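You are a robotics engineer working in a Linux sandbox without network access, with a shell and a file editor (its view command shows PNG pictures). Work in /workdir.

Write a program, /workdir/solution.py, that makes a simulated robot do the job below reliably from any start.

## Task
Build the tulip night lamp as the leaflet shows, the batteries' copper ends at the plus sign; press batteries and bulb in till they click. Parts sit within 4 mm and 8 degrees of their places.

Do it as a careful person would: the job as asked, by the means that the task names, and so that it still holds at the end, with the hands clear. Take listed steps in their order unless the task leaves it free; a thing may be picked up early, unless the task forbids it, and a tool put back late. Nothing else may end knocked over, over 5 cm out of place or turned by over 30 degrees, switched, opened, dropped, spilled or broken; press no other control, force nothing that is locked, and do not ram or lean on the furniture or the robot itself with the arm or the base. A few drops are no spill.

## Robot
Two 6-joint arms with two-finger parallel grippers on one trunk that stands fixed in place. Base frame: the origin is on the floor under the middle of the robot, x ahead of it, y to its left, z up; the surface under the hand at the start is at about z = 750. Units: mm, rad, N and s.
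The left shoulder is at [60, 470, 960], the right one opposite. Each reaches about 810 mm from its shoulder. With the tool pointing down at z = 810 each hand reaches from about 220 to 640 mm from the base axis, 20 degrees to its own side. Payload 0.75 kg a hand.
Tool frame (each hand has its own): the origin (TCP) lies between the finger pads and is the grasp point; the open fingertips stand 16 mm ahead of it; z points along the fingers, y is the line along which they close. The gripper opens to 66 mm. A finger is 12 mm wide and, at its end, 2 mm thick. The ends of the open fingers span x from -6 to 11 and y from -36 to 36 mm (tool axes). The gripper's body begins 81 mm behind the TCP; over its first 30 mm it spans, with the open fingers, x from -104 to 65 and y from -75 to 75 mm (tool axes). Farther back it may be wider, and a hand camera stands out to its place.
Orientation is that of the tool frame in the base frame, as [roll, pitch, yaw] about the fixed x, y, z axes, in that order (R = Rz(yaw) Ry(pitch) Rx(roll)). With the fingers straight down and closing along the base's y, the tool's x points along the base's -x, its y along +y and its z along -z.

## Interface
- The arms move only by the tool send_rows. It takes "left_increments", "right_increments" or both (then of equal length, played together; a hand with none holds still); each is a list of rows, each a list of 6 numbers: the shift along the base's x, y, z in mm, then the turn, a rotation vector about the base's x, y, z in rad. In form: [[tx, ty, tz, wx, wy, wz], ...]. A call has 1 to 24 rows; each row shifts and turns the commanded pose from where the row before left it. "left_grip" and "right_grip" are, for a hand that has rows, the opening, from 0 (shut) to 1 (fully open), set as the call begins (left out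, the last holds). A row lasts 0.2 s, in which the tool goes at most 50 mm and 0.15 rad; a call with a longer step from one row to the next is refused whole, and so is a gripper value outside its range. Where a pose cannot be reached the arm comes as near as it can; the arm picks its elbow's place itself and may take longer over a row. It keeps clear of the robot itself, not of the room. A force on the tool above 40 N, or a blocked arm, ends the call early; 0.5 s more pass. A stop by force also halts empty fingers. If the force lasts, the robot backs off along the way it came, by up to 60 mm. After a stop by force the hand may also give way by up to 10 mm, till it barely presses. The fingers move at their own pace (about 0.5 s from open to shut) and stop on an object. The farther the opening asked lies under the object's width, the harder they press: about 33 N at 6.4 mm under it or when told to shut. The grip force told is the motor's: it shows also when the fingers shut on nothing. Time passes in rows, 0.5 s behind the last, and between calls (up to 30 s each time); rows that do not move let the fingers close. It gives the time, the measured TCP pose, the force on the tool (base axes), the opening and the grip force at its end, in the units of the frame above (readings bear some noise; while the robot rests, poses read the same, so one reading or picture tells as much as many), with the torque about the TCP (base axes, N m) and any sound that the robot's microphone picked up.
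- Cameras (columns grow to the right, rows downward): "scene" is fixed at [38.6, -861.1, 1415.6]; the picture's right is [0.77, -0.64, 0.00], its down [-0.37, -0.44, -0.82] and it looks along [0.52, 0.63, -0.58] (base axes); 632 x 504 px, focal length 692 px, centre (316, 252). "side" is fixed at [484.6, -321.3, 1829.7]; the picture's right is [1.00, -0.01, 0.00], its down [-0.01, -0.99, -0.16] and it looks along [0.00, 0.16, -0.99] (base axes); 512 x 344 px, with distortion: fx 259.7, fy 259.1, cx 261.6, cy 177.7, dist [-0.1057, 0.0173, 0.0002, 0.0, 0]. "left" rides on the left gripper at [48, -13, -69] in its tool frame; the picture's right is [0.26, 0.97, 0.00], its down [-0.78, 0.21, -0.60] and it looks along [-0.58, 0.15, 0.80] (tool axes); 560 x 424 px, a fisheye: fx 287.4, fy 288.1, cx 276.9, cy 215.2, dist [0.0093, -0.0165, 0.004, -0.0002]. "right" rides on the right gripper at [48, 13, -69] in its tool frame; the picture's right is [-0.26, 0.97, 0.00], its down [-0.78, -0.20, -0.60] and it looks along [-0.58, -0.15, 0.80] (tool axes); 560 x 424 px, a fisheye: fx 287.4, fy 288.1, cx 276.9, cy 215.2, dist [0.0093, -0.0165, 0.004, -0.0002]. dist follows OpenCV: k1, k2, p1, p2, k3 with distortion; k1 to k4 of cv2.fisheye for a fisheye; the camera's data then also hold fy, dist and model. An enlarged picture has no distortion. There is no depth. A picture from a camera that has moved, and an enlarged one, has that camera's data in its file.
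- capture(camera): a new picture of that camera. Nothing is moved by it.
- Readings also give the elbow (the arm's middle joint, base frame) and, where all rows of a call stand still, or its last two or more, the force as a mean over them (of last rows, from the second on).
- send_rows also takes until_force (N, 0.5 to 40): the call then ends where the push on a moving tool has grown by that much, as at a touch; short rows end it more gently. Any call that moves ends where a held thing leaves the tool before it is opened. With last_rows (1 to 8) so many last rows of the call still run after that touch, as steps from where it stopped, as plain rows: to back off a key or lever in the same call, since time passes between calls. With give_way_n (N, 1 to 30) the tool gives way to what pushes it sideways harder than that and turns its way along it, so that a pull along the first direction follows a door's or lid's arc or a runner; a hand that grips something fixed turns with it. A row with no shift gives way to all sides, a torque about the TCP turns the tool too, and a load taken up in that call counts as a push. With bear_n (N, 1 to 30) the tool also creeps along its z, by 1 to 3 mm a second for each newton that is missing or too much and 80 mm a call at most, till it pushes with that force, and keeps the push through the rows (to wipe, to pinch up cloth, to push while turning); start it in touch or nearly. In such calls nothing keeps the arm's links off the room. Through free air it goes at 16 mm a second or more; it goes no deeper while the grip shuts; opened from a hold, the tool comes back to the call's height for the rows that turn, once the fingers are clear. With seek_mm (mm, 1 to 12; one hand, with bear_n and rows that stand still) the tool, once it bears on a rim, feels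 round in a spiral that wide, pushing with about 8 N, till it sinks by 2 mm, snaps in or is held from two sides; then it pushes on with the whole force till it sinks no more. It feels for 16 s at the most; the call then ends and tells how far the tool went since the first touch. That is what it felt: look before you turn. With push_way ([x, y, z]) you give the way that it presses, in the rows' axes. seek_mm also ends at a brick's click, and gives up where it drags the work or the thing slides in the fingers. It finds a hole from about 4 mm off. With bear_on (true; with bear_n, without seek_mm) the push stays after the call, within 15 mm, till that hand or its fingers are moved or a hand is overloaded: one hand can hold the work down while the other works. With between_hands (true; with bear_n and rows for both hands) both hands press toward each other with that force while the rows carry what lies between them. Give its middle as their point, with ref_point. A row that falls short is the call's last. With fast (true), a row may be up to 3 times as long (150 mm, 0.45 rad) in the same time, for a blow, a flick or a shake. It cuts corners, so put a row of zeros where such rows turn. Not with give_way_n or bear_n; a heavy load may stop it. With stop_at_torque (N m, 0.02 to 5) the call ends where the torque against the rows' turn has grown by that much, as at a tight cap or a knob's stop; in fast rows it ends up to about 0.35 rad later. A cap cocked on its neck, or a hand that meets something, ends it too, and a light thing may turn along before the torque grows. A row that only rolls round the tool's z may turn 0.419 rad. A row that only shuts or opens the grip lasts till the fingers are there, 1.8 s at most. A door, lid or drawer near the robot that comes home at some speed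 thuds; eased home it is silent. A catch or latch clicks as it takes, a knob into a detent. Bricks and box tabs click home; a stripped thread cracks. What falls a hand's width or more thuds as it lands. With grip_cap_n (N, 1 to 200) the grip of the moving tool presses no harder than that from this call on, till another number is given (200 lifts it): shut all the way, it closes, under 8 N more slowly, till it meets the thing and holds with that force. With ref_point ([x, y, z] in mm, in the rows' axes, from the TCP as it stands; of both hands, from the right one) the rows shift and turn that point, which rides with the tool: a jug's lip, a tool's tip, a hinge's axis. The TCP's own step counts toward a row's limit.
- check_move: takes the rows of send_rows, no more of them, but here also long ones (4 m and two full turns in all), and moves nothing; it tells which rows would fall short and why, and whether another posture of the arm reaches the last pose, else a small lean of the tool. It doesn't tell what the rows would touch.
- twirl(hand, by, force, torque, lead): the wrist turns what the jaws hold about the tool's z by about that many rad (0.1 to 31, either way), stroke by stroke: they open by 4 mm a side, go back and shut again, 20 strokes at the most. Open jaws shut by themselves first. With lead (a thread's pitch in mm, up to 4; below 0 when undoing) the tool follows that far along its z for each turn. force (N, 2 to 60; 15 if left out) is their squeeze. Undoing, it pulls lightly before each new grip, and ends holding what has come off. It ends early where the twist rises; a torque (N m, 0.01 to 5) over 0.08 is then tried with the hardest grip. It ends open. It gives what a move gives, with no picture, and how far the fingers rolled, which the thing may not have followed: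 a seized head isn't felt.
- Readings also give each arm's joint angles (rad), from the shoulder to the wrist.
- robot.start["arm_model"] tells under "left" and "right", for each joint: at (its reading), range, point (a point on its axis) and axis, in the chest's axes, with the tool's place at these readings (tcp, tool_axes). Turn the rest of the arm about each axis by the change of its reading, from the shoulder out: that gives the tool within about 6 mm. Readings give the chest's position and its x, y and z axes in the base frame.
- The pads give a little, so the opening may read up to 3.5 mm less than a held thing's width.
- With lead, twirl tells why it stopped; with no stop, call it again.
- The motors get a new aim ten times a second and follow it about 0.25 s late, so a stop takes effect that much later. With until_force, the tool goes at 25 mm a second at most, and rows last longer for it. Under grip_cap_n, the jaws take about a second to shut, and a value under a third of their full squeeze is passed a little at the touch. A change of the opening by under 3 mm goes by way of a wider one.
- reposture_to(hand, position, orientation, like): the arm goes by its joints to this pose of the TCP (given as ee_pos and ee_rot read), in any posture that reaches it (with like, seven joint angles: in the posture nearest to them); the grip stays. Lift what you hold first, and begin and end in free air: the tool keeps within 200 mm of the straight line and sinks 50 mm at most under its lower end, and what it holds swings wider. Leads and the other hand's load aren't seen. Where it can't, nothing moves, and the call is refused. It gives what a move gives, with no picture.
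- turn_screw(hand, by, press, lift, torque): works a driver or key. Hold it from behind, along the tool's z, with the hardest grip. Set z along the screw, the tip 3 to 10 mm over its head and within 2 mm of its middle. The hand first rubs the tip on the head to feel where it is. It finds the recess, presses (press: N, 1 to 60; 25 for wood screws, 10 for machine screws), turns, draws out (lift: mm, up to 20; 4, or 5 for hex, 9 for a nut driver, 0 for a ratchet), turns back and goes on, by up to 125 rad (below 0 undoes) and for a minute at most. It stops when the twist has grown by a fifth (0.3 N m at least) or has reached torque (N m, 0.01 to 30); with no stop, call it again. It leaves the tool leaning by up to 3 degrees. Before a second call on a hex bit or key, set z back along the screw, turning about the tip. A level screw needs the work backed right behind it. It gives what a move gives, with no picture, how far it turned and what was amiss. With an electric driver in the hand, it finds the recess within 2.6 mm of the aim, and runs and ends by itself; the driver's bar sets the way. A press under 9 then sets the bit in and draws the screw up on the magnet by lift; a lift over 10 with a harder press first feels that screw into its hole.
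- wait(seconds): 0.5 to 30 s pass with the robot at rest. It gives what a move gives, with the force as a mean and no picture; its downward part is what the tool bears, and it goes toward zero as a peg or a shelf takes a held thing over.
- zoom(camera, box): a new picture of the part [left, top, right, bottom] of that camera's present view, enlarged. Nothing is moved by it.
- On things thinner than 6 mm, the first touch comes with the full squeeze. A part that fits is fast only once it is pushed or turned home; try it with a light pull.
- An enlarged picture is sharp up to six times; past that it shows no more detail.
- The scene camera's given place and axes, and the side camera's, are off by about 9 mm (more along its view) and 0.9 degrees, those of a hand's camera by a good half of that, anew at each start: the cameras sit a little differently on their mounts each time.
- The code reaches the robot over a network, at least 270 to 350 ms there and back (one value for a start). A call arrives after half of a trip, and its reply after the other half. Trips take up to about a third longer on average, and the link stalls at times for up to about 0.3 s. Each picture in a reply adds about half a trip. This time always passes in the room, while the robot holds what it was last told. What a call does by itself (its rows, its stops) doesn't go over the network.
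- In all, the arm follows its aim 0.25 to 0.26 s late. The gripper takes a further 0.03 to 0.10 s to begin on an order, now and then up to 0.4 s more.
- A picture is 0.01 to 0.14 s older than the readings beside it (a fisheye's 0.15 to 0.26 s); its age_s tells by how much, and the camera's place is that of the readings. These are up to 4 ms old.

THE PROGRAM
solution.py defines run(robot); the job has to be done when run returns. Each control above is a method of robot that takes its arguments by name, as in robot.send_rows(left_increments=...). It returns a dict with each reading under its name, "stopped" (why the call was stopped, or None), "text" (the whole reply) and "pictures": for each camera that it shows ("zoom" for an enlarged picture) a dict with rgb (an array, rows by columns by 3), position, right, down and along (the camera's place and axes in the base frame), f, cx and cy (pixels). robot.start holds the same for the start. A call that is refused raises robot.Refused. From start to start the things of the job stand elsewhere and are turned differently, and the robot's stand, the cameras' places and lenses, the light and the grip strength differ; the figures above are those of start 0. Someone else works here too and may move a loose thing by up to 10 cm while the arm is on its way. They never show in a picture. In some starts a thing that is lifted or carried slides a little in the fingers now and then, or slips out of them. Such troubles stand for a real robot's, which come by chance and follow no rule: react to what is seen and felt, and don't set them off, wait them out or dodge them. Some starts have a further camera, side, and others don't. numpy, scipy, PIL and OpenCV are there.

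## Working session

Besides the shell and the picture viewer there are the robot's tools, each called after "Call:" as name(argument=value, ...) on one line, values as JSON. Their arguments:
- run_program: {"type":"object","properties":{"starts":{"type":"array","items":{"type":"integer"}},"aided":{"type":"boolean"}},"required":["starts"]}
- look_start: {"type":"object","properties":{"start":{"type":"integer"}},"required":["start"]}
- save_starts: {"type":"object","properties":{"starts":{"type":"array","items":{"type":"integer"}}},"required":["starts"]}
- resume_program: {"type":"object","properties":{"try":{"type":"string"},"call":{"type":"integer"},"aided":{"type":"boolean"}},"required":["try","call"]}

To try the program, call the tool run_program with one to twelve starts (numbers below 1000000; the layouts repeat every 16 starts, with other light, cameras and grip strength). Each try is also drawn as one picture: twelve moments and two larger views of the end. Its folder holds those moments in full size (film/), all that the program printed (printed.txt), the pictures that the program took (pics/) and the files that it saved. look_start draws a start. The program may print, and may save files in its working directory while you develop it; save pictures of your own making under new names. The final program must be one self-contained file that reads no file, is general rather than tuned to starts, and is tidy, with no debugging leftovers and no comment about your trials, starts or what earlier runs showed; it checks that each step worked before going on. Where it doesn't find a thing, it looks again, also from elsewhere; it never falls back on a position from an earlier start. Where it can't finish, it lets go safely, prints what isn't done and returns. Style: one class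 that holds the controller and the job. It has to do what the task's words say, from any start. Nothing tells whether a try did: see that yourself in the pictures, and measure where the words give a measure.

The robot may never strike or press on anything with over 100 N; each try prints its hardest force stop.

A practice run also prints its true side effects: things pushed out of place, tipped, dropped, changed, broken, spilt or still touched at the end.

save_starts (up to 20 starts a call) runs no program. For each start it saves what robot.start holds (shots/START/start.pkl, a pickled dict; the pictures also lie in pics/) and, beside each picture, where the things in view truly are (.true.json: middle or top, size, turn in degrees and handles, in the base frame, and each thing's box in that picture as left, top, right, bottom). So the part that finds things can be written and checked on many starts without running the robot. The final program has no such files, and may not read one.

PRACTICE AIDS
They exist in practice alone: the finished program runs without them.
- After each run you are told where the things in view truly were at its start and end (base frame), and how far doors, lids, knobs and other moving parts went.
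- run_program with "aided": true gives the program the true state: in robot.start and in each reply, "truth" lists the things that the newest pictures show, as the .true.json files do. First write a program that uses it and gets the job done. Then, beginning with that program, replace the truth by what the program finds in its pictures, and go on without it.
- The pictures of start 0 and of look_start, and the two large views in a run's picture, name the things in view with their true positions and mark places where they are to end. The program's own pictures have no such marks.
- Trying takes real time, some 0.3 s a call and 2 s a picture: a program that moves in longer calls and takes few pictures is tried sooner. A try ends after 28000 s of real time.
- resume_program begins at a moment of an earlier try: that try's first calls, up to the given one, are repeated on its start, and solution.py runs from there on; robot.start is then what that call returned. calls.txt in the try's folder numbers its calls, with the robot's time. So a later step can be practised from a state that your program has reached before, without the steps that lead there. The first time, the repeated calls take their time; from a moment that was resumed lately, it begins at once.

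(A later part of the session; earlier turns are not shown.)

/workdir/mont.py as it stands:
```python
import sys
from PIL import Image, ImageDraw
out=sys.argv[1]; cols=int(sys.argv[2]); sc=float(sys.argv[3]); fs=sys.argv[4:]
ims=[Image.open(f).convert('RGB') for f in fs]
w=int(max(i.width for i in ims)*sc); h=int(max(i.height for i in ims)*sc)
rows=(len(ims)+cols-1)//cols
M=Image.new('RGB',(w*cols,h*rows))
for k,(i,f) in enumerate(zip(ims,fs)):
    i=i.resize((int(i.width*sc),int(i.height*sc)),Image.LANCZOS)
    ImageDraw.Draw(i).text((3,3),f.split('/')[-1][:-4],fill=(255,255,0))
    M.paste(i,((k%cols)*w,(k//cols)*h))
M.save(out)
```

```bash
cd /workdir && for s in 19 26; do echo "######## $s"; grep -v ' mv ' runs/021_start$s/log.txt | awk '/=== install dome/{f=1} /Traceback/{f=0} f' | cut -c1-130 | head -70; done
```

```text
######## 19
[320 804s] === install dome
[322 811s] fit find dome 0.97 moved [ 1.3  0.1  1.9  0.2 -0.2  0. ] vs [2.  0.7 2.1]
[322 811s] plan dome [ 541.7 -325.2  752.1] right cost 0.0 final lean 22 gap 36
[324 815s] fit track dome 0.94 moved [-0.1 -0.1 -0.5 -0.1  0.2 -0. ] vs [2.1 0.8 1.6]
[330 827s] picked True
[333 836s] fit track lamp 0.80 moved [ 0.5 -0.   0.  -0.  -0.   0. ] vs [2.1 1.  0.2]
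[333 836s] fit held dome 0.92 moved [ 1.4  1.1 -0.2  0.3 -0.5 -0. ] vs [1.  0.7 0.8]
[336 841s] fit track lamp 0.72 moved [ 0.1  0.2 -0.2  0.  -0.   0. ] vs [ 2.2  1.2 -0.1]
[336 841s] fit held dome 0.92 moved [ 0. -0. -0. -0. -0.  0.] vs [0.9 1.4 0.9]
[341 849s] sunk 1.22
[343 850s] fit track lamp 0.80 moved [ 0.7  0.3 -0.8  0.  -0.   0. ] vs [ 2.9  1.4 -0.8]
[343 850s] fit held dome 0.93 moved [-2.4 -3.   0.1 -1.1  0.9 -0. ] vs [1.8 1.3 0.6]
[343 850s] seated True 2.35 0.45 False
[345 856s] placed True
[346 856s] fit track lamp 0.65 moved [ 1.2  0.8 -3.2  0.  -0.   0. ] vs [ 4.1  2.3 -3.9]
[346 856s] fit track dome 0.76 moved [ 0.9  1.2 -0.8 -0.  -0.1  3.5] vs [ 2.9  1.9 -1.8]
[346 856s] checked True 2.12 0.49
[346 856s] === install ring
[348 862s] fit find ring 0.92 moved [ 2.6 -4.4  8.1 -2.8 -3.5 -0.9] vs [2.2 1.3 3.9]
[350 869s] fit track ring 0.84 moved [ 0.5 -0.1 -0.9  0.7  0.1  0.6] vs [2.7 1.  3.1]
[350 869s] plan ring [506.3 -27.  751.8] right cost 1.6 final lean 30 gap 39
[353 878s] fit track ring 0.76 moved [-0.7  0.4  0.3  0.   0.  -0. ] vs [2.  1.4 3.4]
[359 892s] picked True
[361 898s] fit track dome 0.92 moved [-0.7 -0.7  2.4  0.   0.1 -0. ] vs [2.3 1.3 0.1]
[361 898s] fit held ring 0.83 moved [ 0.1  0.2 -0.3 -0.2 -0.9  0.3] vs [0.9 1.5 2.1]
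[364 905s] fit track dome 0.95 moved [-0.5  0.2  0.2  0.1  0.   0. ] vs [1.9 1.4 0.3]
[364 905s] fit held ring 0.86 moved [-0.1 -0.2  0.1 -0.2  0.4  0.1] vs [0.4 1.  2. ]
[372 917s] sunk 0.93
[374 918s] fit track dome 0.86 moved [ 1.4  0.2  1.1 -0.3  0.3 -0. ] vs [0.8 1.  0.4]
[374 918s] fit held ring 0.64 moved [-0.6 -0.8  2.  -2.8  2.7  0.2] vs [1.  0.8 1.8]
[374 918s] seated True 2.45 2.67 False
[376 927s] placed True
[377 927s] fit track dome 0.87 moved [-2.1 -0.7 -1.3  0.2 -0.2  0. ] vs [1.5 1.  0.1]
[377 927s] fit track ring 0.81 moved [-3.8 -1.9  0.1 -0.6  0.  12.1] vs [1.1 0.7 2.7]
[377 927s] checked True 2.06 12.14
[379 933s] fit find ring 0.88 moved [ 0.3  0.  -0.4 -0.1  0.3  0.3] vs [1.4 0.8 2.3]
[381 940s] fit track ring 0.84 moved [ 0.1  0.1 -0.8  1.1 -0.4  0.5] vs [1.4 0.7 1.6]
[381 940s] plan ring [ 313.4 -198.4  928.3] right cost 0.0 final lean -0 gap 39
[383 947s] fit track ring 0.89 moved [-0.   0.2  0.3 -0.4  0.1 -0.1] vs [1.4 0.9 1.8]
[388 956s]   ! right stopped in row 3 (right hand): the held thing left the tool; the commanded pose is now the None F [-0.4 -1.2 
[390 960s] picked False
[392 964s] fit find ring 0.86 moved [ 0.2 -0.1  0.8 -0.5  0.4  0.6] vs [0.6 0.9 2.6]
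[394 970s] fit track ring 0.90 moved [-0.1 -0.  -1.   1.  -0.9 -0.3] vs [0.4 0.7 1.7]
[394 970s] plan ring [ 313.4 -198.3  928.4] right cost 0.0 final lean 15 gap 39
[396 977s] fit track ring 0.90 moved [ 0.5  0.3  0.4 -0.4  0.3 -0. ] vs [1.  1.1 2.1]
[402 990s] picked True
[404 993s] fit track dome 0.93 moved [-0.8 -0.2 -0.1  0.1 -0.1  0. ] vs [ 1.5  0.8 -0. ]
[404 993s] fit held ring 0.80 moved [-0.6 -0.3  1.5 -1.   0.2  0.2] vs [-0.2  1.3  3.5]
[406 998s] fit track dome 0.94 moved [ 0.2  0.5  0.4  0.1 -0.1  0. ] vs [1.7 1.1 0.4]
[406 998s] fit held ring 0.77 moved [-0.1 -0.1  0.1 -0.3  0.1 -0. ] vs [-0.   1.1  4.2]
[414 1011s]   ! right stopped in row 1 (right hand): the held thing left the tool; the commanded pose is now the None F [-0.3  1.5
[414 1011s] lost ring [ 312.4 -198.7  750.2]
[414 1011s] sunk 5.25
[414 1011s] seated False 5.38 0.36 False
[415 1013s] placed False
[417 1020s] fit find ring 0.00 moved [-17.7  14.2  -9.3  -0.   -0.    0. ] vs [ -17.6   16.8 -185.8]
[419 1020s] fit detect ring 0.41 moved [   6.5  -11.3    5.3    1.1   -1.3 -149.8] vs [ 320.3  296.1 -167.6]
[420 1020s] fit detect ring 0.45 moved [  -1.4  -23.7   -6.6   -0.7   -0.5 -148.2] vs [ 377.5  328.6 -179.4]
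[422 1032s] fit find ring 0.00 moved [-17.4  16.9  -3.7  -0.   -0.    0. ] vs [ -17.3   19.5 -180.3]
[426 1038s] fit detect ring 0.26 moved [   4.5  -11.5    0.9    2.6    1.9 -125.8] vs [  84.2  -61.  -171.8]
[429 1044s] fit detect ring 0.27 moved [   5.3  -12.     1.9    3.1    0.3 -126.7] vs [  77.4  -62.3 -171. ]
[430 1044s] fit detect ring 0.37 moved [15.6 -4.1 -2.7  0.2  0.2 -4.8] vs [ 396.7  332.7 -175.4]
[433 1055s] fit detect ring 0.37 moved [   7.8   -8.3  -11.1   -2.5   -2.2 -129.5] vs [  83.1   95.4 -183.9]
[434 1055s] fit detect ring 0.31 moved [-3.7 -6.7  6.5  2.  -1.4  4.5] vs [  58.   125.6 -166.4]
[437 1065s] fit detect ring 0.33 moved [  -0.2  -18.4    7.3   -0.8    2.  -124.7] vs [  74.9  103.2 -165.3]
[438 1065s] fit detect ring 0.31 moved [-10.5 -21.    3.6  -0.4   0.  112.6] vs [  53.1  142.4 -169.1]
[441 1078s] fit detect ring 0.33 moved [  1.4   0.4   5.3  -0.9   0.1 111.9] vs [ -90.  -569.4 -167.4]
[442 1078s] fit detect ring 0.27 moved [ -5.7  -7.   -8.7   0.6  -2.4 114.2] vs [  -9.7 -579.5 -181.3]
[445 1090s] fit detect ring 0.34 moved [  -5.7   -2.6    0.4    1.6    0.1 -110.4] vs [ -14.1 -567.8 -172.4]
[446 1090s] fit detect ring 0.37 moved [  6.   -7.9  -9.   -0.3  -1.9 110.2] vs [ -55.4 -575.6 -181.6]
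######## 26
[330 816s] === install dome
[332 823s] fit find dome 0.96 moved [-3.7 -0.   0.7  0.4  0.3  0. ] vs [1.  4.8 1.9]
[332 823s] plan dome [ 573.2 -567.1  758.4] right cost 0.4 final lean 32 gap 36
[334 827s] fit track dome 0.95 moved [ 0.1  0.3 -0.5 -0.1  0.2  0. ] vs [1.3 5.2 1.3]
[341 840s] picked True
[344 850s] fit track lamp 0.87 moved [ 1.6  0.6  0.2  0.  -0.   0. ] vs [-0.9  4.5  0.2]
[344 850s] fit held dome 0.88 moved [-0.3 -0.1  0.  -0.2 -0.   0. ] vs [-1.2  5.5  0.7]
[346 852s] fit track lamp 0.78 moved [ 0.9 -0.6  0.1  0.  -0.   0. ] vs [0.  3.9 0.3]
[346 852s] fit held dome 0.90 moved [ 0.1 -0.1  0.  -0.1 -0.   0. ] vs [-1.1  4.5  0.5]
[351 860s] sunk 0.67
[353 862s] fit track lamp 0.78 moved [-0.6  0.2  0.2  0.  -0.   0. ] vs [-0.6  4.1  0.5]
[353 862s] fit held dome 0.88 moved [-4.7 -0.5  0.  -0.2  1.7 -0. ] vs [-0.8  4.9  0.3]
[353 862s] seated True 2.62 0.73 False
[355 867s] placed True
[356 867s] fit track lamp 0.77 moved [-0.1 -0.2  0.7  0.   0.  -0. ] vs [-0.7  3.9  1.2]
[356 867s] fit track dome 0.82 moved [-0.1  0.8  1.1  0.1 -0.2 -0.2] vs [-2.8  4.4  1.1]
[356 867s] checked True 0.88 0.5
[356 867s] === install ring
[359 879s] fit find ring 0.86 moved [-1.9 -3.6  1.1 -0.8 -0.6  0.1] vs [-2.4  3.2  0.3]
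[361 888s] fit track ring 0.79 moved [-0.2  1.1 -0.3  0.2  0.2  0.1] vs [-2.5  4.2 -0. ]
[361 888s] plan ring [366.8 143.2 748.7] left cost 6.2 via [424.8   2.5 758. ] lean 15 gap 49
[365 902s] fit track ring 0.81 moved [ 2.4 -3.5  3.1  0.2  0.1 -0.2] vs [-0.2  0.7  3.1]
[371 914s] picked True
[374 922s] fit held ring 0.00 moved [ 0. -0. -0.  0.  0.  0.] vs [  48.9 -142.6   53.9]
[376 929s] fit held ring 0.00 moved [ 0. -0. -0.  0.  0.  0.] vs [  45.6 -143.4   48.8]
[378 937s] fit held ring 0.00 moved [ 0. -0. -0.  0.  0.  0.] vs [  46.4 -141.6   49.9]
[380 946s] fit held ring 0.00 moved [ 0.  0. -0.  0.  0.  0.] vs [  50.3 -146.6   55.4]
[394 974s] placed False
[396 978s] fit find ring 0.00 moved [ -9.7  12.3 -14.3   0.   -0.    0. ] vs [ 54.9  22.9 -14.1]
[398 978s] fit detect ring 0.91 moved [-9.1 -3.3 -3.  -0.3  0.2 67.4] vs [0.6 3.3 2.3]
[400 988s] fit find ring 0.93 moved [-0.3  0.8  1.1  0.5  0.7 -0.1] vs [0.4 4.  3.3]
[402 996s] fit track ring 0.82 moved [-0.8 -1.9 -0.2  0.1 -0.7  0.3] vs [-0.5  2.2  3.2]
[402 996s] plan ring [364.8 144.2 751.9] left cost 6.8 via [420.4   5.1 758. ] lean 15 gap 39
[404 1002s] fit track ring 0.88 moved [ 0.   0.9 -0.1 -0.   0.1  0. ] vs [-0.5  3.1  3. ]
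[411 1014s] picked True
[413 1019s] fit held ring 0.00 moved [-0. -0. -0.  0.  0.  0.] vs [  47.4 -146.1   50.2]
[415 1026s] fit held ring 0.00 moved [-0. -0. -0.  0.  0.  0.] vs [  44.8 -143.8   45.2]
[417 1034s] fit held ring 0.00 moved [-0. -0. -0.  0.  0.  0.] vs [  46.9 -144.7   53.6]
[419 1041s] fit held ring 0.00 moved [-0. -0. -0.  0.  0.  0.] vs [  44.  -143.5   48.9]
[434 1072s] placed False
[436 1076s] fit find ring 0.00 moved [-18.4  16.   -2.6   0.   -0.   -0. ] vs [44.4 25.3 -2.5]
[438 1076s] fit detect ring 0.83 moved [-21.6 -14.4  -4.3   0.5   0.2  67.7] vs [-1.3  2.8  0.9]
[440 1086s] fit find ring 0.94 moved [0.4 0.5 2.9 0.  0.4 0.5] vs [-0.8  3.4  3.7]
[442 1095s] fit track ring 0.87 moved [ 1.  -2.3 -0.6 -0.2 -0.4 -0.2] vs [0.1 1.1 3.2]
[442 1095s] plan ring [367.3 145.  752. ] left cost 7.0 via [424.8   2.5 758. ] lean 30 gap 49
[444 1101s] fit track ring 0.81 moved [-0.6 -0.4 -0.6  0.  -0.1 -0. ] vs [-0.5  0.7  2.6]
[449 1111s] picked True
[452 1120s] fit held ring 0.00 moved [ 0.  0. -0. -0. -0.  0.] vs [  46.9 -146.6   54.6]
[454 1128s] fit held ring 0.00 moved [ 0.  0. -0. -0. -0.  0.] vs [  44.8 -144.5   48.9]
[456 1135s] fit held ring 0.00 moved [ 0.  0. -0. -0. -0.  0.] vs [  50.3 -148.2   56.1]
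[458 1142s] fit held ring 0.00 moved [ 0.  0. -0. -0. -0.  0.] vs [  45.8 -147.6   53.9]
[469 1168s] placed False
[471 1173s] fit find ring 0.00 moved [ -9.5  14.  -11.7  -0.   -0.   -0. ] vs [ 54.9  20.8 -11.1]
[473 1173s] fit detect ring 0.89 moved [-20.2 -10.1  -4.7   1.7  -1.6  68.4] vs [-1.5  3.3  0.5]
[475 1184s] fit find ring 0.92 moved [ 0.5 -1.5  2.8 -1.5  0.8 -0.2] vs [-0.9  2.1  3.4]
[477 1192s] fit track ring 0.89 moved [ 1.1 -1.2 -0.1 -0.3 -0.1 -0.3] vs [0.1 0.9 3.3]
[477 1192s] plan ring [366.4 145.9 752. ] left cost 7.3 via [420.4  -5.1 758. ] lean -15 gap 39
[479 1199s] fit track ring 0.94 moved [ 0.   2.2  0.6 -0.2 -0.2 -0. ] vs [0.1 3.1 3.9]
[485 1212s] picked True
[488 1219s] fit held ring 0.57 moved [-0.5  0.2 -0.5  0.3 -0.5  0.1] vs [-0.4  1.9  3.4]
[503 1244s] sunk -1.26
[505 1246s] fit held ring 0.56 moved [-0.   1.3  3.8 -0.1  0.3  0.5] vs [-0.6  0.6  3. ]
[505 1246s] seated True 3.75 0.77 False
[507 1256s] placed True
[509 1261s] fit find ring 0.75 moved [ 1.1  1.1 -1.8  0.8 -0.2  0.2] vs [-0.6  2.7  2.3]
[511 1268s] fit track ring 0.70 moved [-0.2 -0.8  0.6 -0.2  0.2 -0.2] vs [-0.7  1.8  2.9]
[511 1268s] plan ring [423.4  -6.2 759.6] right cost 2.7 final lean 30 gap 49
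[515 1282s] fit track ring 0.62 moved [-1.   3.1 -3.   0.  -0.3  0. ] vs [-1.7  4.9 -0.1]
[521 1295s] picked True
[524 1305s] fit track dome 0.91 moved [ 1.6 -1.  -1.2  0.1 -0.1  0. ] vs [-1.2  3.5 -0.3]
```

```bash
cd /workdir && python3 mont.py pics/m.png 4 1 runs/021_start16/f45[47]*lamp* runs/021_start16/f464*lamp* runs/021_start21/f401*lamp* runs/021_start21/f406* runs/021_start21/f408* runs/021_start22/f403*lamp* runs/021_start22/f413*lamp* runs/021_start22/f423*lamp* runs/021_start22/f423*dome* runs/021_start22/f437*dome* runs/021_start22/f513*lamp*
```

```text
(no output)
```

View /workdir/pics/m.png

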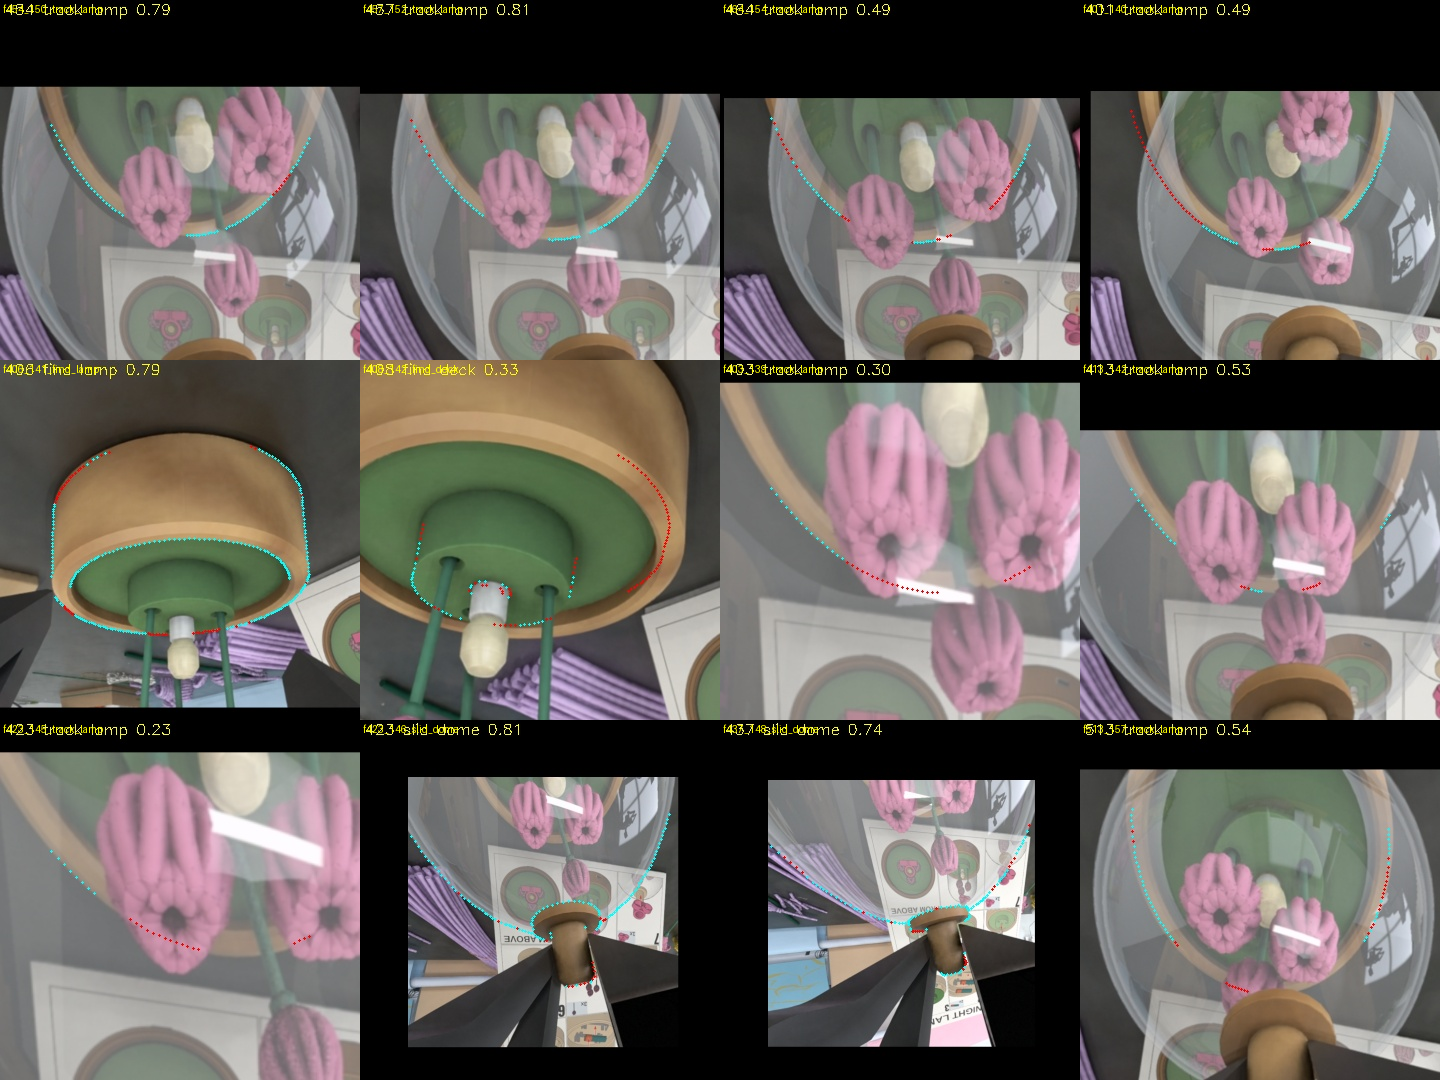

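```bash
cd /workdir && for s in 17; do echo "######## $s"; grep -v ' mv ' runs/021_start$s/log.txt | awk '/=== install deck/{f=1} /=== install dome/{f=0} f' | cut -c1-150 | head -130; done
```

```text
######## 17
[223 573s] === install deck
[225 579s] fit find deck 0.83 moved [ 0.4 -0.8  0.6  0.3  0.   1. ] vs [ 0.9 -5.4  0.3]
[225 579s] plan deck [ 331.9 -152.4  758.3] right cost 0.2 final lean 12 gap 66
[227 585s] fit track deck 0.83 moved [ 0.   0.8  0.4 -0.2 -0.  -0.4] vs [ 1.  -4.6  0.8]
[233 597s] picked True
[235 603s] fit track foot 0.85 moved [ 0.1  0.4 -0.1  0.  -0.  -0. ] vs [ 1.9 -6.7  0.2]
[235 603s] fit held deck 0.74 moved [ 0.3 -0.1 -0.  -0.   0.3 -0.1] vs [ 1.5 -6.1  1.4]
[238 611s] fit track foot 0.89 moved [ 0.3  0.   0.2  0.  -0.1 -0. ] vs [ 2.2 -6.7  0.4]
[238 611s] fit held deck 0.75 moved [-0.  -0.  -0.   0.1 -0.  -0.1] vs [ 1.9 -6.5  0.7]
[246 626s] sunk 1.4
[248 628s] fit track foot 0.95 moved [-0.3 -0.1 -0.3 -0.   0.   0. ] vs [ 1.9 -6.7  0.1]
[248 628s] fit held deck 0.62 moved [ 0.  -0.  -0.1 -0.5  0.9 -0.1] vs [ 2.2 -6.5  0.3]
[248 628s] seated True 1.84 0.28 False
[250 637s] placed True
[251 637s] fit track foot 0.95 moved [-0.2  0.2  0.  -0.   0.1  0. ] vs [ 1.8 -6.5  0.2]
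[251 637s] fit track deck 0.77 moved [-0.9  0.7  1.5 -0.1  0.3 -0.1] vs [ 2.1 -6.1  1.1]
[251 637s] checked True 1.71 0.13
[251 637s] === install bulb
[254 649s] fit find bulb 0.90 moved [ 3.9  2.2 -3.6  0.6 -1.  -0.5] vs [ 6.1 -3.7  0.7]
[256 657s] fit track bulb 0.83 moved [ 0.2  0.3 -0.6 -0.1  0.1 -0.1] vs [ 6.3 -3.3  0.1]
[256 657s] plan bulb [417.3 323.8 755.3] left cost 4.8 final lean 75 gap 28
[258 662s] fit track bulb 0.85 moved [ 0.1 -1.   0.5 -0.   0.   0. ] vs [ 6.4 -4.3  0.7]
[263 672s] picked True
[267 684s] fit track deck 0.82 moved [-0.5  0.5 -0.7 -0.  -0.1 -0. ] vs [ 1.5 -5.6  0.4]
[267 684s] fit held bulb 0.79 moved [ 2.4 -0.  -1.4 -0.2 -2.5 -0.2] vs [ 2.  -6.5 -1.3]
[270 691s] fit track deck 0.87 moved [ 0.3  0.   0.7 -0.1  0.1  0. ] vs [ 1.8 -5.6  1.1]
[270 691s] fit held bulb 0.81 moved [-0.9  0.1 -0.2  0.2  1.1 -0. ] vs [ 2.6 -6.  -0.3]
[274 700s] sunk 9.88
[276 702s]   ! left None snap F [ 1.2 -1.  11.8]
[277 704s] seated True 2.03 1.16 True
[279 708s] placed True
[280 708s] fit track deck 0.76 moved [ 1.6  0.2 -0.3 -0.1 -0.   0. ] vs [ 1.5 -6.4  0.8]
[280 708s] fit track bulb 0.92 moved [ 1.7  0.1 -0.2 -1.  -0.2 -0. ] vs [ 1.5 -6.1 -0.5]
[280 708s] checked True 0.18 0.92
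[280 708s] === install tulip
[282 716s] fit find tulip 0.93 moved [ 0.3 -2.3  1.8  0.3  0.4  0. ] vs [ 2.6 -6.3  2.3]
[284 724s] fit track tulip 0.85 moved [ 0.1  0.2 -2.6 -0.4  2.3  0. ] vs [ 4.7 -5.8 -0.3]
[284 724s] plan tulip [380.3 209.1 757.2] left cost 1.6 final lean 45 gap 36
[286 731s] fit track tulip 0.90 moved [-1.   0.4 -0.5  0.   0.1 -0. ] vs [ 3.8 -5.4 -0.8]
[293 745s] picked True
[296 754s] fit track deck 0.86 moved [-0.5  1.  -0.3  0.  -0.1  0. ] vs [ 1.  -5.4  0.5]
[296 754s] fit held tulip 0.92 moved [-0.1 -0.4 -0.4 -0.1  0.2  0.1] vs [ 1.3 -5.7 -2.2]
[300 762s] fit track deck 0.86 moved [-0.  -0.1 -0.  -0.  -0.1  0. ] vs [ 0.9 -5.4  0.5]
[300 762s] fit held tulip 0.91 moved [-0.   0.  -0.1 -0.   0.1  0.1] vs [ 1.  -6.  -2.4]
[307 773s] sunk -1.77
[308 773s] fit track deck 0.80 moved [ 0.2  0.1 -0.3 -0.   0.  -0. ] vs [ 1.1 -5.3  0.1]
[308 773s] fit held tulip 0.88 moved [ 0.1 -0.  -0.  -0.   0.1  0.1] vs [ 1.1 -5.5 -1.8]
[308 773s] seated True 1.58 0.23 False
[310 778s] placed True
[311 778s] fit track deck 0.83 moved [-0.6  0.3 -0.1 -0.  -0.   0. ] vs [ 0.5 -5.1  0. ]
[311 778s] fit track tulip 0.90 moved [ 0.4 -0.7 -0.7  0.   2.8  0. ] vs [ 0.6 -5.1 -1.1]
[311 778s] checked True 1.48 2.84
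[311 778s] === install tulip
[313 786s] fit find tulip 0.90 moved [ 3.1 -5.9 -1.8 -2.8  0.9 -0. ] vs [ 5.2 -7.2 -1.3]
[316 796s] fit track tulip 0.90 moved [-4.6  6.3 -0.2  2.7  2.4 -0.2] vs [ 2.9 -3.4 -1.5]
[316 796s] plan tulip [377.9 136.6 756. ] left cost 1.0 final lean 35 gap 36
[319 807s] fit track tulip 0.93 moved [-0.  -1.5 -0.  -0.1 -0.   0. ] vs [ 2.9 -4.9 -1.6]
[327 822s] picked True
[330 830s] fit track deck 0.74 moved [ 0.7 -0.6  0.1  0.1  0.1  0.1] vs [ 1.2 -5.7  0.1]
[330 830s] fit held tulip 0.90 moved [ 0.9 -3.1 -0.3 -2.3 -0.4 -0.4] vs [ 2.3 -6.4 -2.7]
[333 835s] fit track deck 0.77 moved [ 0.2  0.5 -0.   0.   0.1  0.1] vs [ 1.4 -5.2  0.1]
[333 835s] fit held tulip 0.92 moved [-0.1  0.1  0.2 -0.4  0.2 -0.1] vs [ 2.9 -4.5 -2.9]
[339 845s] sunk -1.41
[340 845s] fit track deck 0.78 moved [-0.5 -0.3  0.1  0.  -0.   0. ] vs [ 0.9 -5.6  0.3]
[340 845s] fit held tulip 0.92 moved [ 1.  -1.   0.1 -0.8 -0.5 -0.3] vs [ 2.6 -5.2 -2.6]
[340 845s] seated True 2.65 1.16 False
[342 850s] placed True
[343 850s] fit track deck 0.69 moved [-0.1  0.1 -0.1  0.   0.   0. ] vs [ 0.9 -5.5  0.2]
[343 850s] fit track tulip 0.94 moved [ 0.1  0.4 -2.1 -1.  -4.1  0. ] vs [ 1.1 -4.1 -2.4]
[343 850s] checked True 2.0 4.23
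[343 850s] === install tulip
[345 856s] fit find tulip 0.93 moved [ 0.6 -1.5 -0.1 -0.8  0.4 -0. ] vs [ 1.7 -4.6  0.4]
[347 865s] fit track tulip 0.90 moved [-2.4  1.7 -2.9  0.6  2.5 -0. ] vs [ 1.5 -3.5 -2.5]
[347 865s] plan tulip [376.8  61.4 755.1] right cost 0.1 final lean 25 gap 36
[351 878s] fit track tulip 0.88 moved [ 1.1 -0.4  1.   0.1  0.1 -0. ] vs [ 2.7 -4.  -1.5]
[357 890s] picked False
[359 894s] fit find tulip 0.90 moved [-1.7 -1.6  1.1 -0.1  0.   0. ] vs [ 1.1 -5.5 -0.4]
[362 903s] fit track tulip 0.87 moved [ 1.   0.7 -0.7  0.  -0.  -0. ] vs [ 2.1 -4.8 -1.1]
[362 903s] plan tulip [377.3  60.1 756.5] right cost 0.4 final lean 35 gap 36
[364 910s] fit track tulip 0.88 moved [ 0.1 -0.1  0.3  0.1  0.1 -0. ] vs [ 2.3 -4.9 -0.8]
[372 926s] picked True
[375 935s] fit track deck 0.71 moved [ 1.  -0.2  0.5 -0.2 -0.1  0. ] vs [ 1.8 -5.7  0.7]
[375 935s] fit held tulip 0.88 moved [ 1.3  2.6 -0.6  1.6 -0.8 -0.1] vs [ 1.2 -5.9 -1.5]
[378 940s] fit track deck 0.69 moved [ 0.2  0.2  0.8 -0.1 -0.1 -0. ] vs [ 2.  -5.5  1.5]
[378 940s] fit held tulip 0.86 moved [-0.1  0.3 -0.1  0.1 -0.   0.1] vs [ 1.3 -5.6 -0.8]
[386 952s] sunk -1.45
[387 952s] fit track deck 0.70 moved [-0.4 -0.2 -0.3  0.  -0.1  0. ] vs [ 1.6 -5.7  1.1]
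[387 952s] fit held tulip 0.86 moved [-0.5 -1.1  0.3 -0.6  0.4 -0. ] vs [ 0.9 -5.6 -1.1]
[387 952s] seated True 1.38 0.75 False
[389 958s] placed True
[390 958s] fit track deck 0.81 moved [ 0.1 -0.   0.  -0.  -0.1 -0.1] vs [ 1.6 -5.7  1.1]
[390 958s] fit track tulip 0.90 moved [ 0.  -0.1  0.5 -2.3  1.9  0. ] vs [ 1.2 -6.6  1.1]
[390 958s] checked True 0.5 3.07
```

```bash
cd /workdir && for s in 17; do echo "######## $s"; grep -v ' mv ' runs/021_start$s/log.txt | awk '/=== install dome/{f=1} /Traceback/{f=0} f' | cut -c1-170 | head -40; grep -n '  ! ' runs/021_start$s/log.txt | cut -c1-200;  grep -v ' mv ' runs/021_start$s/log.txt | awk '/=== install battery/{f=1} /=== install deck/{f=0} f' | cut -c1-150 | head -70; done
```

```text
######## 17
[390 958s] === install dome
[392 964s] fit find dome 0.96 moved [ 1.8 -0.2  0.4 -0.1 -0.1  0. ] vs [-1.  -5.9 -0.5]
[392 964s] plan dome [ 394.3 -335.7  757.5] right cost 0.6 final lean 32 gap 36
[394 969s] fit track dome 0.94 moved [-0.3 -0.3  0.3 -0.2  0.2  0. ] vs [-1.  -5.9 -0.2]
[400 980s] picked True
[403 988s] fit track lamp 0.47 moved [-0.9 -0.5 -0.2  0.   0.   0. ] vs [ 2.6 -5.9  0. ]
[407 1004s] fit find lamp 0.96 moved [-2.6 -0.2 -0.5  0.2  0.2  0. ] vs [ 1.  -5.5 -0.3]
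[409 1008s] fit find deck 0.78 moved [ 0.9  0.7 -0.8 -0.  -0.2 -0.4] vs [ 1.1 -5.3 -0.3]
[413 1023s] fit track lamp 0.35 moved [ 1.5 -0.8  0.3  0.   0.   0. ] vs [ 3.4 -5.7 -1.7]
[413 1023s] fit slid dome 0.86 moved [-26.6 -22.4   2.4  -8.2  10.   -0.3] vs [ 1.8 -6.6  0.4]
[414 1032s]   ! right stopped in row 10 (right hand): the force on the tool passed its limit at 40 N (the readin None F [-2.  -2.6  4. ]
[417 1040s] fit track lamp 0.00 moved [ 0.  0.  0.  0. -0.  0.] vs [ 1.9 -5.9 -1. ]
[417 1040s] fit slid dome 0.79 moved [-13.6  -6.   -0.2  -2.2   5.    0.1] vs [ 1.6 -5.7  0.7]
[419 1048s]   ! right stopped in row 7 (right hand): the force on the tool passed its limit at 40 N (the reading None F [-0.9  0.   4.8]
[421 1053s] fit track lamp 0.00 moved [ 0.  0.  0.  0. -0.  0.] vs [ 1.9 -5.9 -1. ]
[421 1053s] fit slid dome 0.87 moved [-11.9 -15.1   0.8  -5.7   4.5   0.2] vs [ 1.6 -6.6  0.4]
[423 1064s]   ! right stopped in row 8 (right hand): the force on the tool passed its limit at 40 N (the reading None F [-0.6 -1.9  4.1]
[434 1088s] placed False
[436 1094s] fit find dome 0.08 moved [ -1.8 -11.3  19.   -0.2  -1.    0.1] vs [-23.3  43.4  32.5]
[438 1094s] fit detect dome 0.97 moved [ 23.5 -16.8  -6.9   4.6  -3.2 120. ] vs [-0.5 -6.5  0.1]
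[440 1102s] fit find dome 0.97 moved [-0.4 -0.5 -0.2 -0.1  0.1  0. ] vs [-0.8 -6.9 -0.1]
[440 1102s] plan dome [ 493.6 -303.7  749.9] right cost 2.0 final lean 42 gap 36
[443 1111s] fit track dome 0.95 moved [ 0.2 -0.3 -0.  -0.1  0.2 -0. ] vs [-0.3 -7.  -0.1]
[452 1128s] picked True
[455 1138s] fit track lamp 0.00 moved [ 0.  0.  0.  0. -0.  0.] vs [ 1.9 -6.9 -1. ]
[455 1138s] fit slid dome 0.80 moved [-46.3 -15.3   4.4  -5.8  17.5  -1.5] vs [ 1.1 -6.3  0.6]
[466 1169s] fit track lamp 0.00 moved [ 0.  0.  0.  0. -0.  0.] vs [ 1.9 -6.9 -1. ]
[466 1169s] fit held dome 0.82 moved [ 3.8  1.7  0.2  0.6 -1.4  0.1] vs [ 1.3 -6.2  0.7]
[478 1199s] sunk 5.43
[480 1201s] fit track lamp 0.00 moved [ 0.  0.  0.  0. -0.  0.] vs [ 1.9 -6.9 -1. ]
[480 1201s] fit held dome 0.88 moved [-3.3 -0.8 -0.  -0.3  1.2 -0. ] vs [ 1.9 -6.3  0.7]
[480 1201s] seated True 5.63 2.45 False
[483 1209s] fit track lamp 0.00 moved [ 0.  0.  0.  0. -0.  0.] vs [ 1.9 -6.9 -1. ]
[483 1209s] fit held dome 0.87 moved [-0. -0.  0. -0.  0. -0.] vs [ 1.5 -6.8  1.1]
[492 1231s] fit track lamp 0.00 moved [ 0.  0.  0.  0. -0.  0.] vs [ 1.9 -6.9 -1. ]
[492 1231s] fit held dome 0.84 moved [ 0.3 -0.4  0.  -0.1 -0.1 -0. ] vs [ 1.2 -6.4  0.7]
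[504 1262s] sunk 5.77
[506 1264s] fit track lamp 0.00 moved [ 0.  0.  0.  0. -0.  0.] vs [ 1.9 -6.9 -1. ]
[506 1264s] fit held dome 0.88 moved [-2.1 -1.  -0.1 -0.4  0.8 -0. ] vs [ 1.8 -6.3  0.7]
[506 1264s] seated True 5.68 2.36 False
125:[155 405s]   ! right None snap F [ 1.2  1.2 10.9]
199:[219 568s]   ! right None snap F [ 4.7  4.1 13. ]
274:[276 702s]   ! left None snap F [ 1.2 -1.  11.8]
445:[414 1032s]   ! right stopped in row 10 (right hand): the force on the tool passed its limit at 40 N (the readin None F [-2.  -2.6  4. ]
452:[419 1048s]   ! right stopped in row 7 (right hand): the force on the tool passed its limit at 40 N (the reading None F [-0.9  0.   4.8]
458:[423 1064s]   ! right stopped in row 8 (right hand): the force on the tool passed its limit at 40 N (the reading None F [-0.6 -1.9  4.1]
669:[609 1515s]   ! right stopped in row 6 (right hand): the force on the tool passed its limit at 40 N (the reading None F [1.1 0.2 2.6]
[68 197s] === install battery
[71 208s] fit find battery 0.57 moved [-2.3  1.6  3.1 -0.1  0.1  0.4] vs [ 4.2 -2.7 -0. ]
[73 208s] fit detect battery 0.56 moved [ -19.2  -10.9    6.    -0.8   -0.3 -149.9] vs [ 4.4 -2.5  1. ]
[75 216s] fit find battery 0.52 moved [-2.4  1.3  2.7  0.  -0.1  0.5] vs [ 4.  -2.9 -0.4]
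[77 216s] fit detect battery 0.53 moved [ -17.7  -10.     4.4   -0.8   -0.2 -149.6] vs [ 3.4 -4.1 -0.6]
[86 233s] fit detect battery 0.15 moved [ -9.7 -12.1  -3.1  -0.2  -0.2 -78.4] vs [ 165.1 -719.5   -0.1]
[89 240s] fit detect battery 0.12 moved [ -4.1  -5.6  -8.6  -0.4  -0.4 -84.6] vs [ 165.8 -784.9   -5.6]
[92 247s] fit detect battery 0.12 moved [ -3.4  -6.   -8.5  -0.2  -0.2 -85. ] vs [ 169.  -780.    -5.5]
[96 256s] fit detect battery 0.80 moved [ -11.7   -0.8    2.4   -0.3   -0.2 -149.9] vs [ 4.4 -1.6 -2.6]
[98 266s] fit find battery 0.78 moved [-0.2 -2.2  3.3 -0.2  0.4 -0.7] vs [ 4.2 -3.8  0.7]
[100 272s] fit track battery 0.63 moved [-0.4  0.8 -0.2  0.2 -0.3  0.2] vs [ 3.8 -3.   0.5]
[100 272s] plan battery [258.2 225.7 765.5] left cost 5.2 via [278. -30. 757.] lean 90 gap 26
[104 287s] fit track battery 0.82 moved [ 0.9 -0.8 -0.6 -0.  -0.2 -0.1] vs [ 4.6 -3.7 -0.1]
[110 299s] picked True
[113 308s] fit held battery 0.89 moved [-0.5  0.4 -0.2  0.   0.2  0.3] vs [ 0.2 -3.4 -0.2]
[122 322s] sunk -0.76
[124 323s] fit held battery 0.90 moved [-0.  -0.   0.   0.  -0.1 -0.1] vs [ 0.2 -3.2 -0.8]
[124 323s] seated True 1.73 0.46 False
[126 328s] placed True
[128 332s] fit find battery 0.88 moved [ 0.2  0.1  0.2 -0.   0.3  0.1] vs [ 0.4 -3.1 -0.6]
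[130 339s] fit track battery 0.92 moved [ 0.5 -0.2 -0.4  1.9 -0.1  0.1] vs [ 0.9 -3.3 -1.1]
[130 339s] plan battery [279.6 -31.3 755.9] right cost 2.4 final lean -75 gap 26
[135 356s] fit track battery 0.80 moved [-0.1 -0.9  0.5  1.6  0.1 -0. ] vs [ 0.8 -4.1 -0.5]
[143 373s] picked True
[146 384s] fit track foot 0.92 moved [ 0.8 -0.1  0.1  0.  -0.   0.1] vs [ 1.8 -6.7  0.2]
[146 384s] fit held battery 0.75 moved [ 0.3 -0.1 -0.3 -0.  -0.4  0.6] vs [ 3.1 -6.6 -0.5]
[148 392s] fit track foot 0.95 moved [-0.3  0.  -0.1  0.   0.   0. ] vs [ 1.5 -6.7  0.1]
[148 392s] fit held battery 0.70 moved [ 0.4 -0.1 -0.2 -0.  -1.   0.3] vs [ 3.6 -6.7 -0.2]
[153 402s] sunk 3.85
[155 405s]   ! right None snap F [ 1.2  1.2 10.9]
[156 407s] seated True 0.97 1.17 True
[158 410s] placed True
[159 410s] fit track foot 0.93 moved [-0.7 -0.3 -0.1 -0.   0.1  0.2] vs [ 0.8 -7.   0. ]
[159 410s] fit track battery 0.79 moved [-0.7 -0.7 -0.3 -0.  -1.2 -0.2] vs [ 1.8 -6.3 -0.3]
[159 410s] checked True 0.42 1.28
[159 410s] === install battery
[161 420s] fit find battery 0.83 moved [ 0.4 -1.3 -0.9 -0.3  0.   0.1] vs [ 2.4 -4.9 -0.8]
[164 432s] fit track battery 0.58 moved [-0.6  0.6  0.6 -0.7  0.3 -0.2] vs [ 1.7 -4.3 -0.2]
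[164 432s] plan battery [230.   49.3 756.8] left cost 7.3 via [276.9 -29.4 757. ] lean -75 gap 20
[168 450s] fit track battery 0.88 moved [0.3 0.1 0.1 0.9 2.5 0.1] vs [ 2.  -4.2 -0.1]
[175 464s] picked True
[177 468s] fit held battery 0.77 moved [ 0.4 -0.3 -0.  -0.3 -0.2 -0. ] vs [ 1.6 -4.4 -0.3]
[185 482s] sunk -0.19
[187 483s] fit held battery 0.66 moved [-0.  -0.1 -0.   0.4  0.2  0. ] vs [ 1.5 -4.3 -0.1]
[187 483s] seated True 2.6 0.9 False
[189 489s] placed True
[191 494s] fit find battery 0.86 moved [2.7 1.8 0.5 0.8 0.5 1.3] vs [ 1.3 -3.5  0.4]
[194 505s] fit track battery 0.85 moved [ 0.6 -0.2 -0.6 -0.7 -0.2 -0.3] vs [ 1.9 -3.7 -0.2]
[194 505s] plan battery [281.6 -30.1 756.8] right cost 1.4 final lean -75 gap 26
[198 521s] fit track battery 0.75 moved [ 0.1 -0.6  0.4 -0.   0.  -0. ] vs [ 2.  -4.3  0.2]
[204 534s] picked True
[207 542s] fit track foot 0.92 moved [ 0.2 -0.1  0.1 -0.  -0.   0.1] vs [ 1.  -7.1  0.1]
[207 542s] fit held battery 0.77 moved [ 0.1  0.1 -0.   0.   1.9  0.3] vs [ 1.3 -5.9  1. ]
[211 552s] fit track foot 0.89 moved [ 0.  -0.   0.2 -0.1 -0.1 -0.1] vs [ 1.1 -7.1  0.4]
[211 552s] fit held battery 0.73 moved [ 0.6 -0.1 -0.7 -0.  -2.   0.5] vs [ 2.4 -6.8  0.2]
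[217 565s] sunk 3.73
[219 568s]   ! right None snap F [ 4.7  4.1 13. ]
[220 569s] seated True 0.08 0.91 True
[222 573s] placed True
[223 573s] fit track foot 0.87 moved [-0.3  0.  -0.  -0.   0.  -0.1] vs [ 1.8 -7.1  0.3]
[223 573s] fit track battery 0.67 moved [-1.  -0.   0.9  0.  -0.3 -0.5] vs [ 1.6 -6.1  0.9]
[223 573s] checked True 1.11 0.59
```

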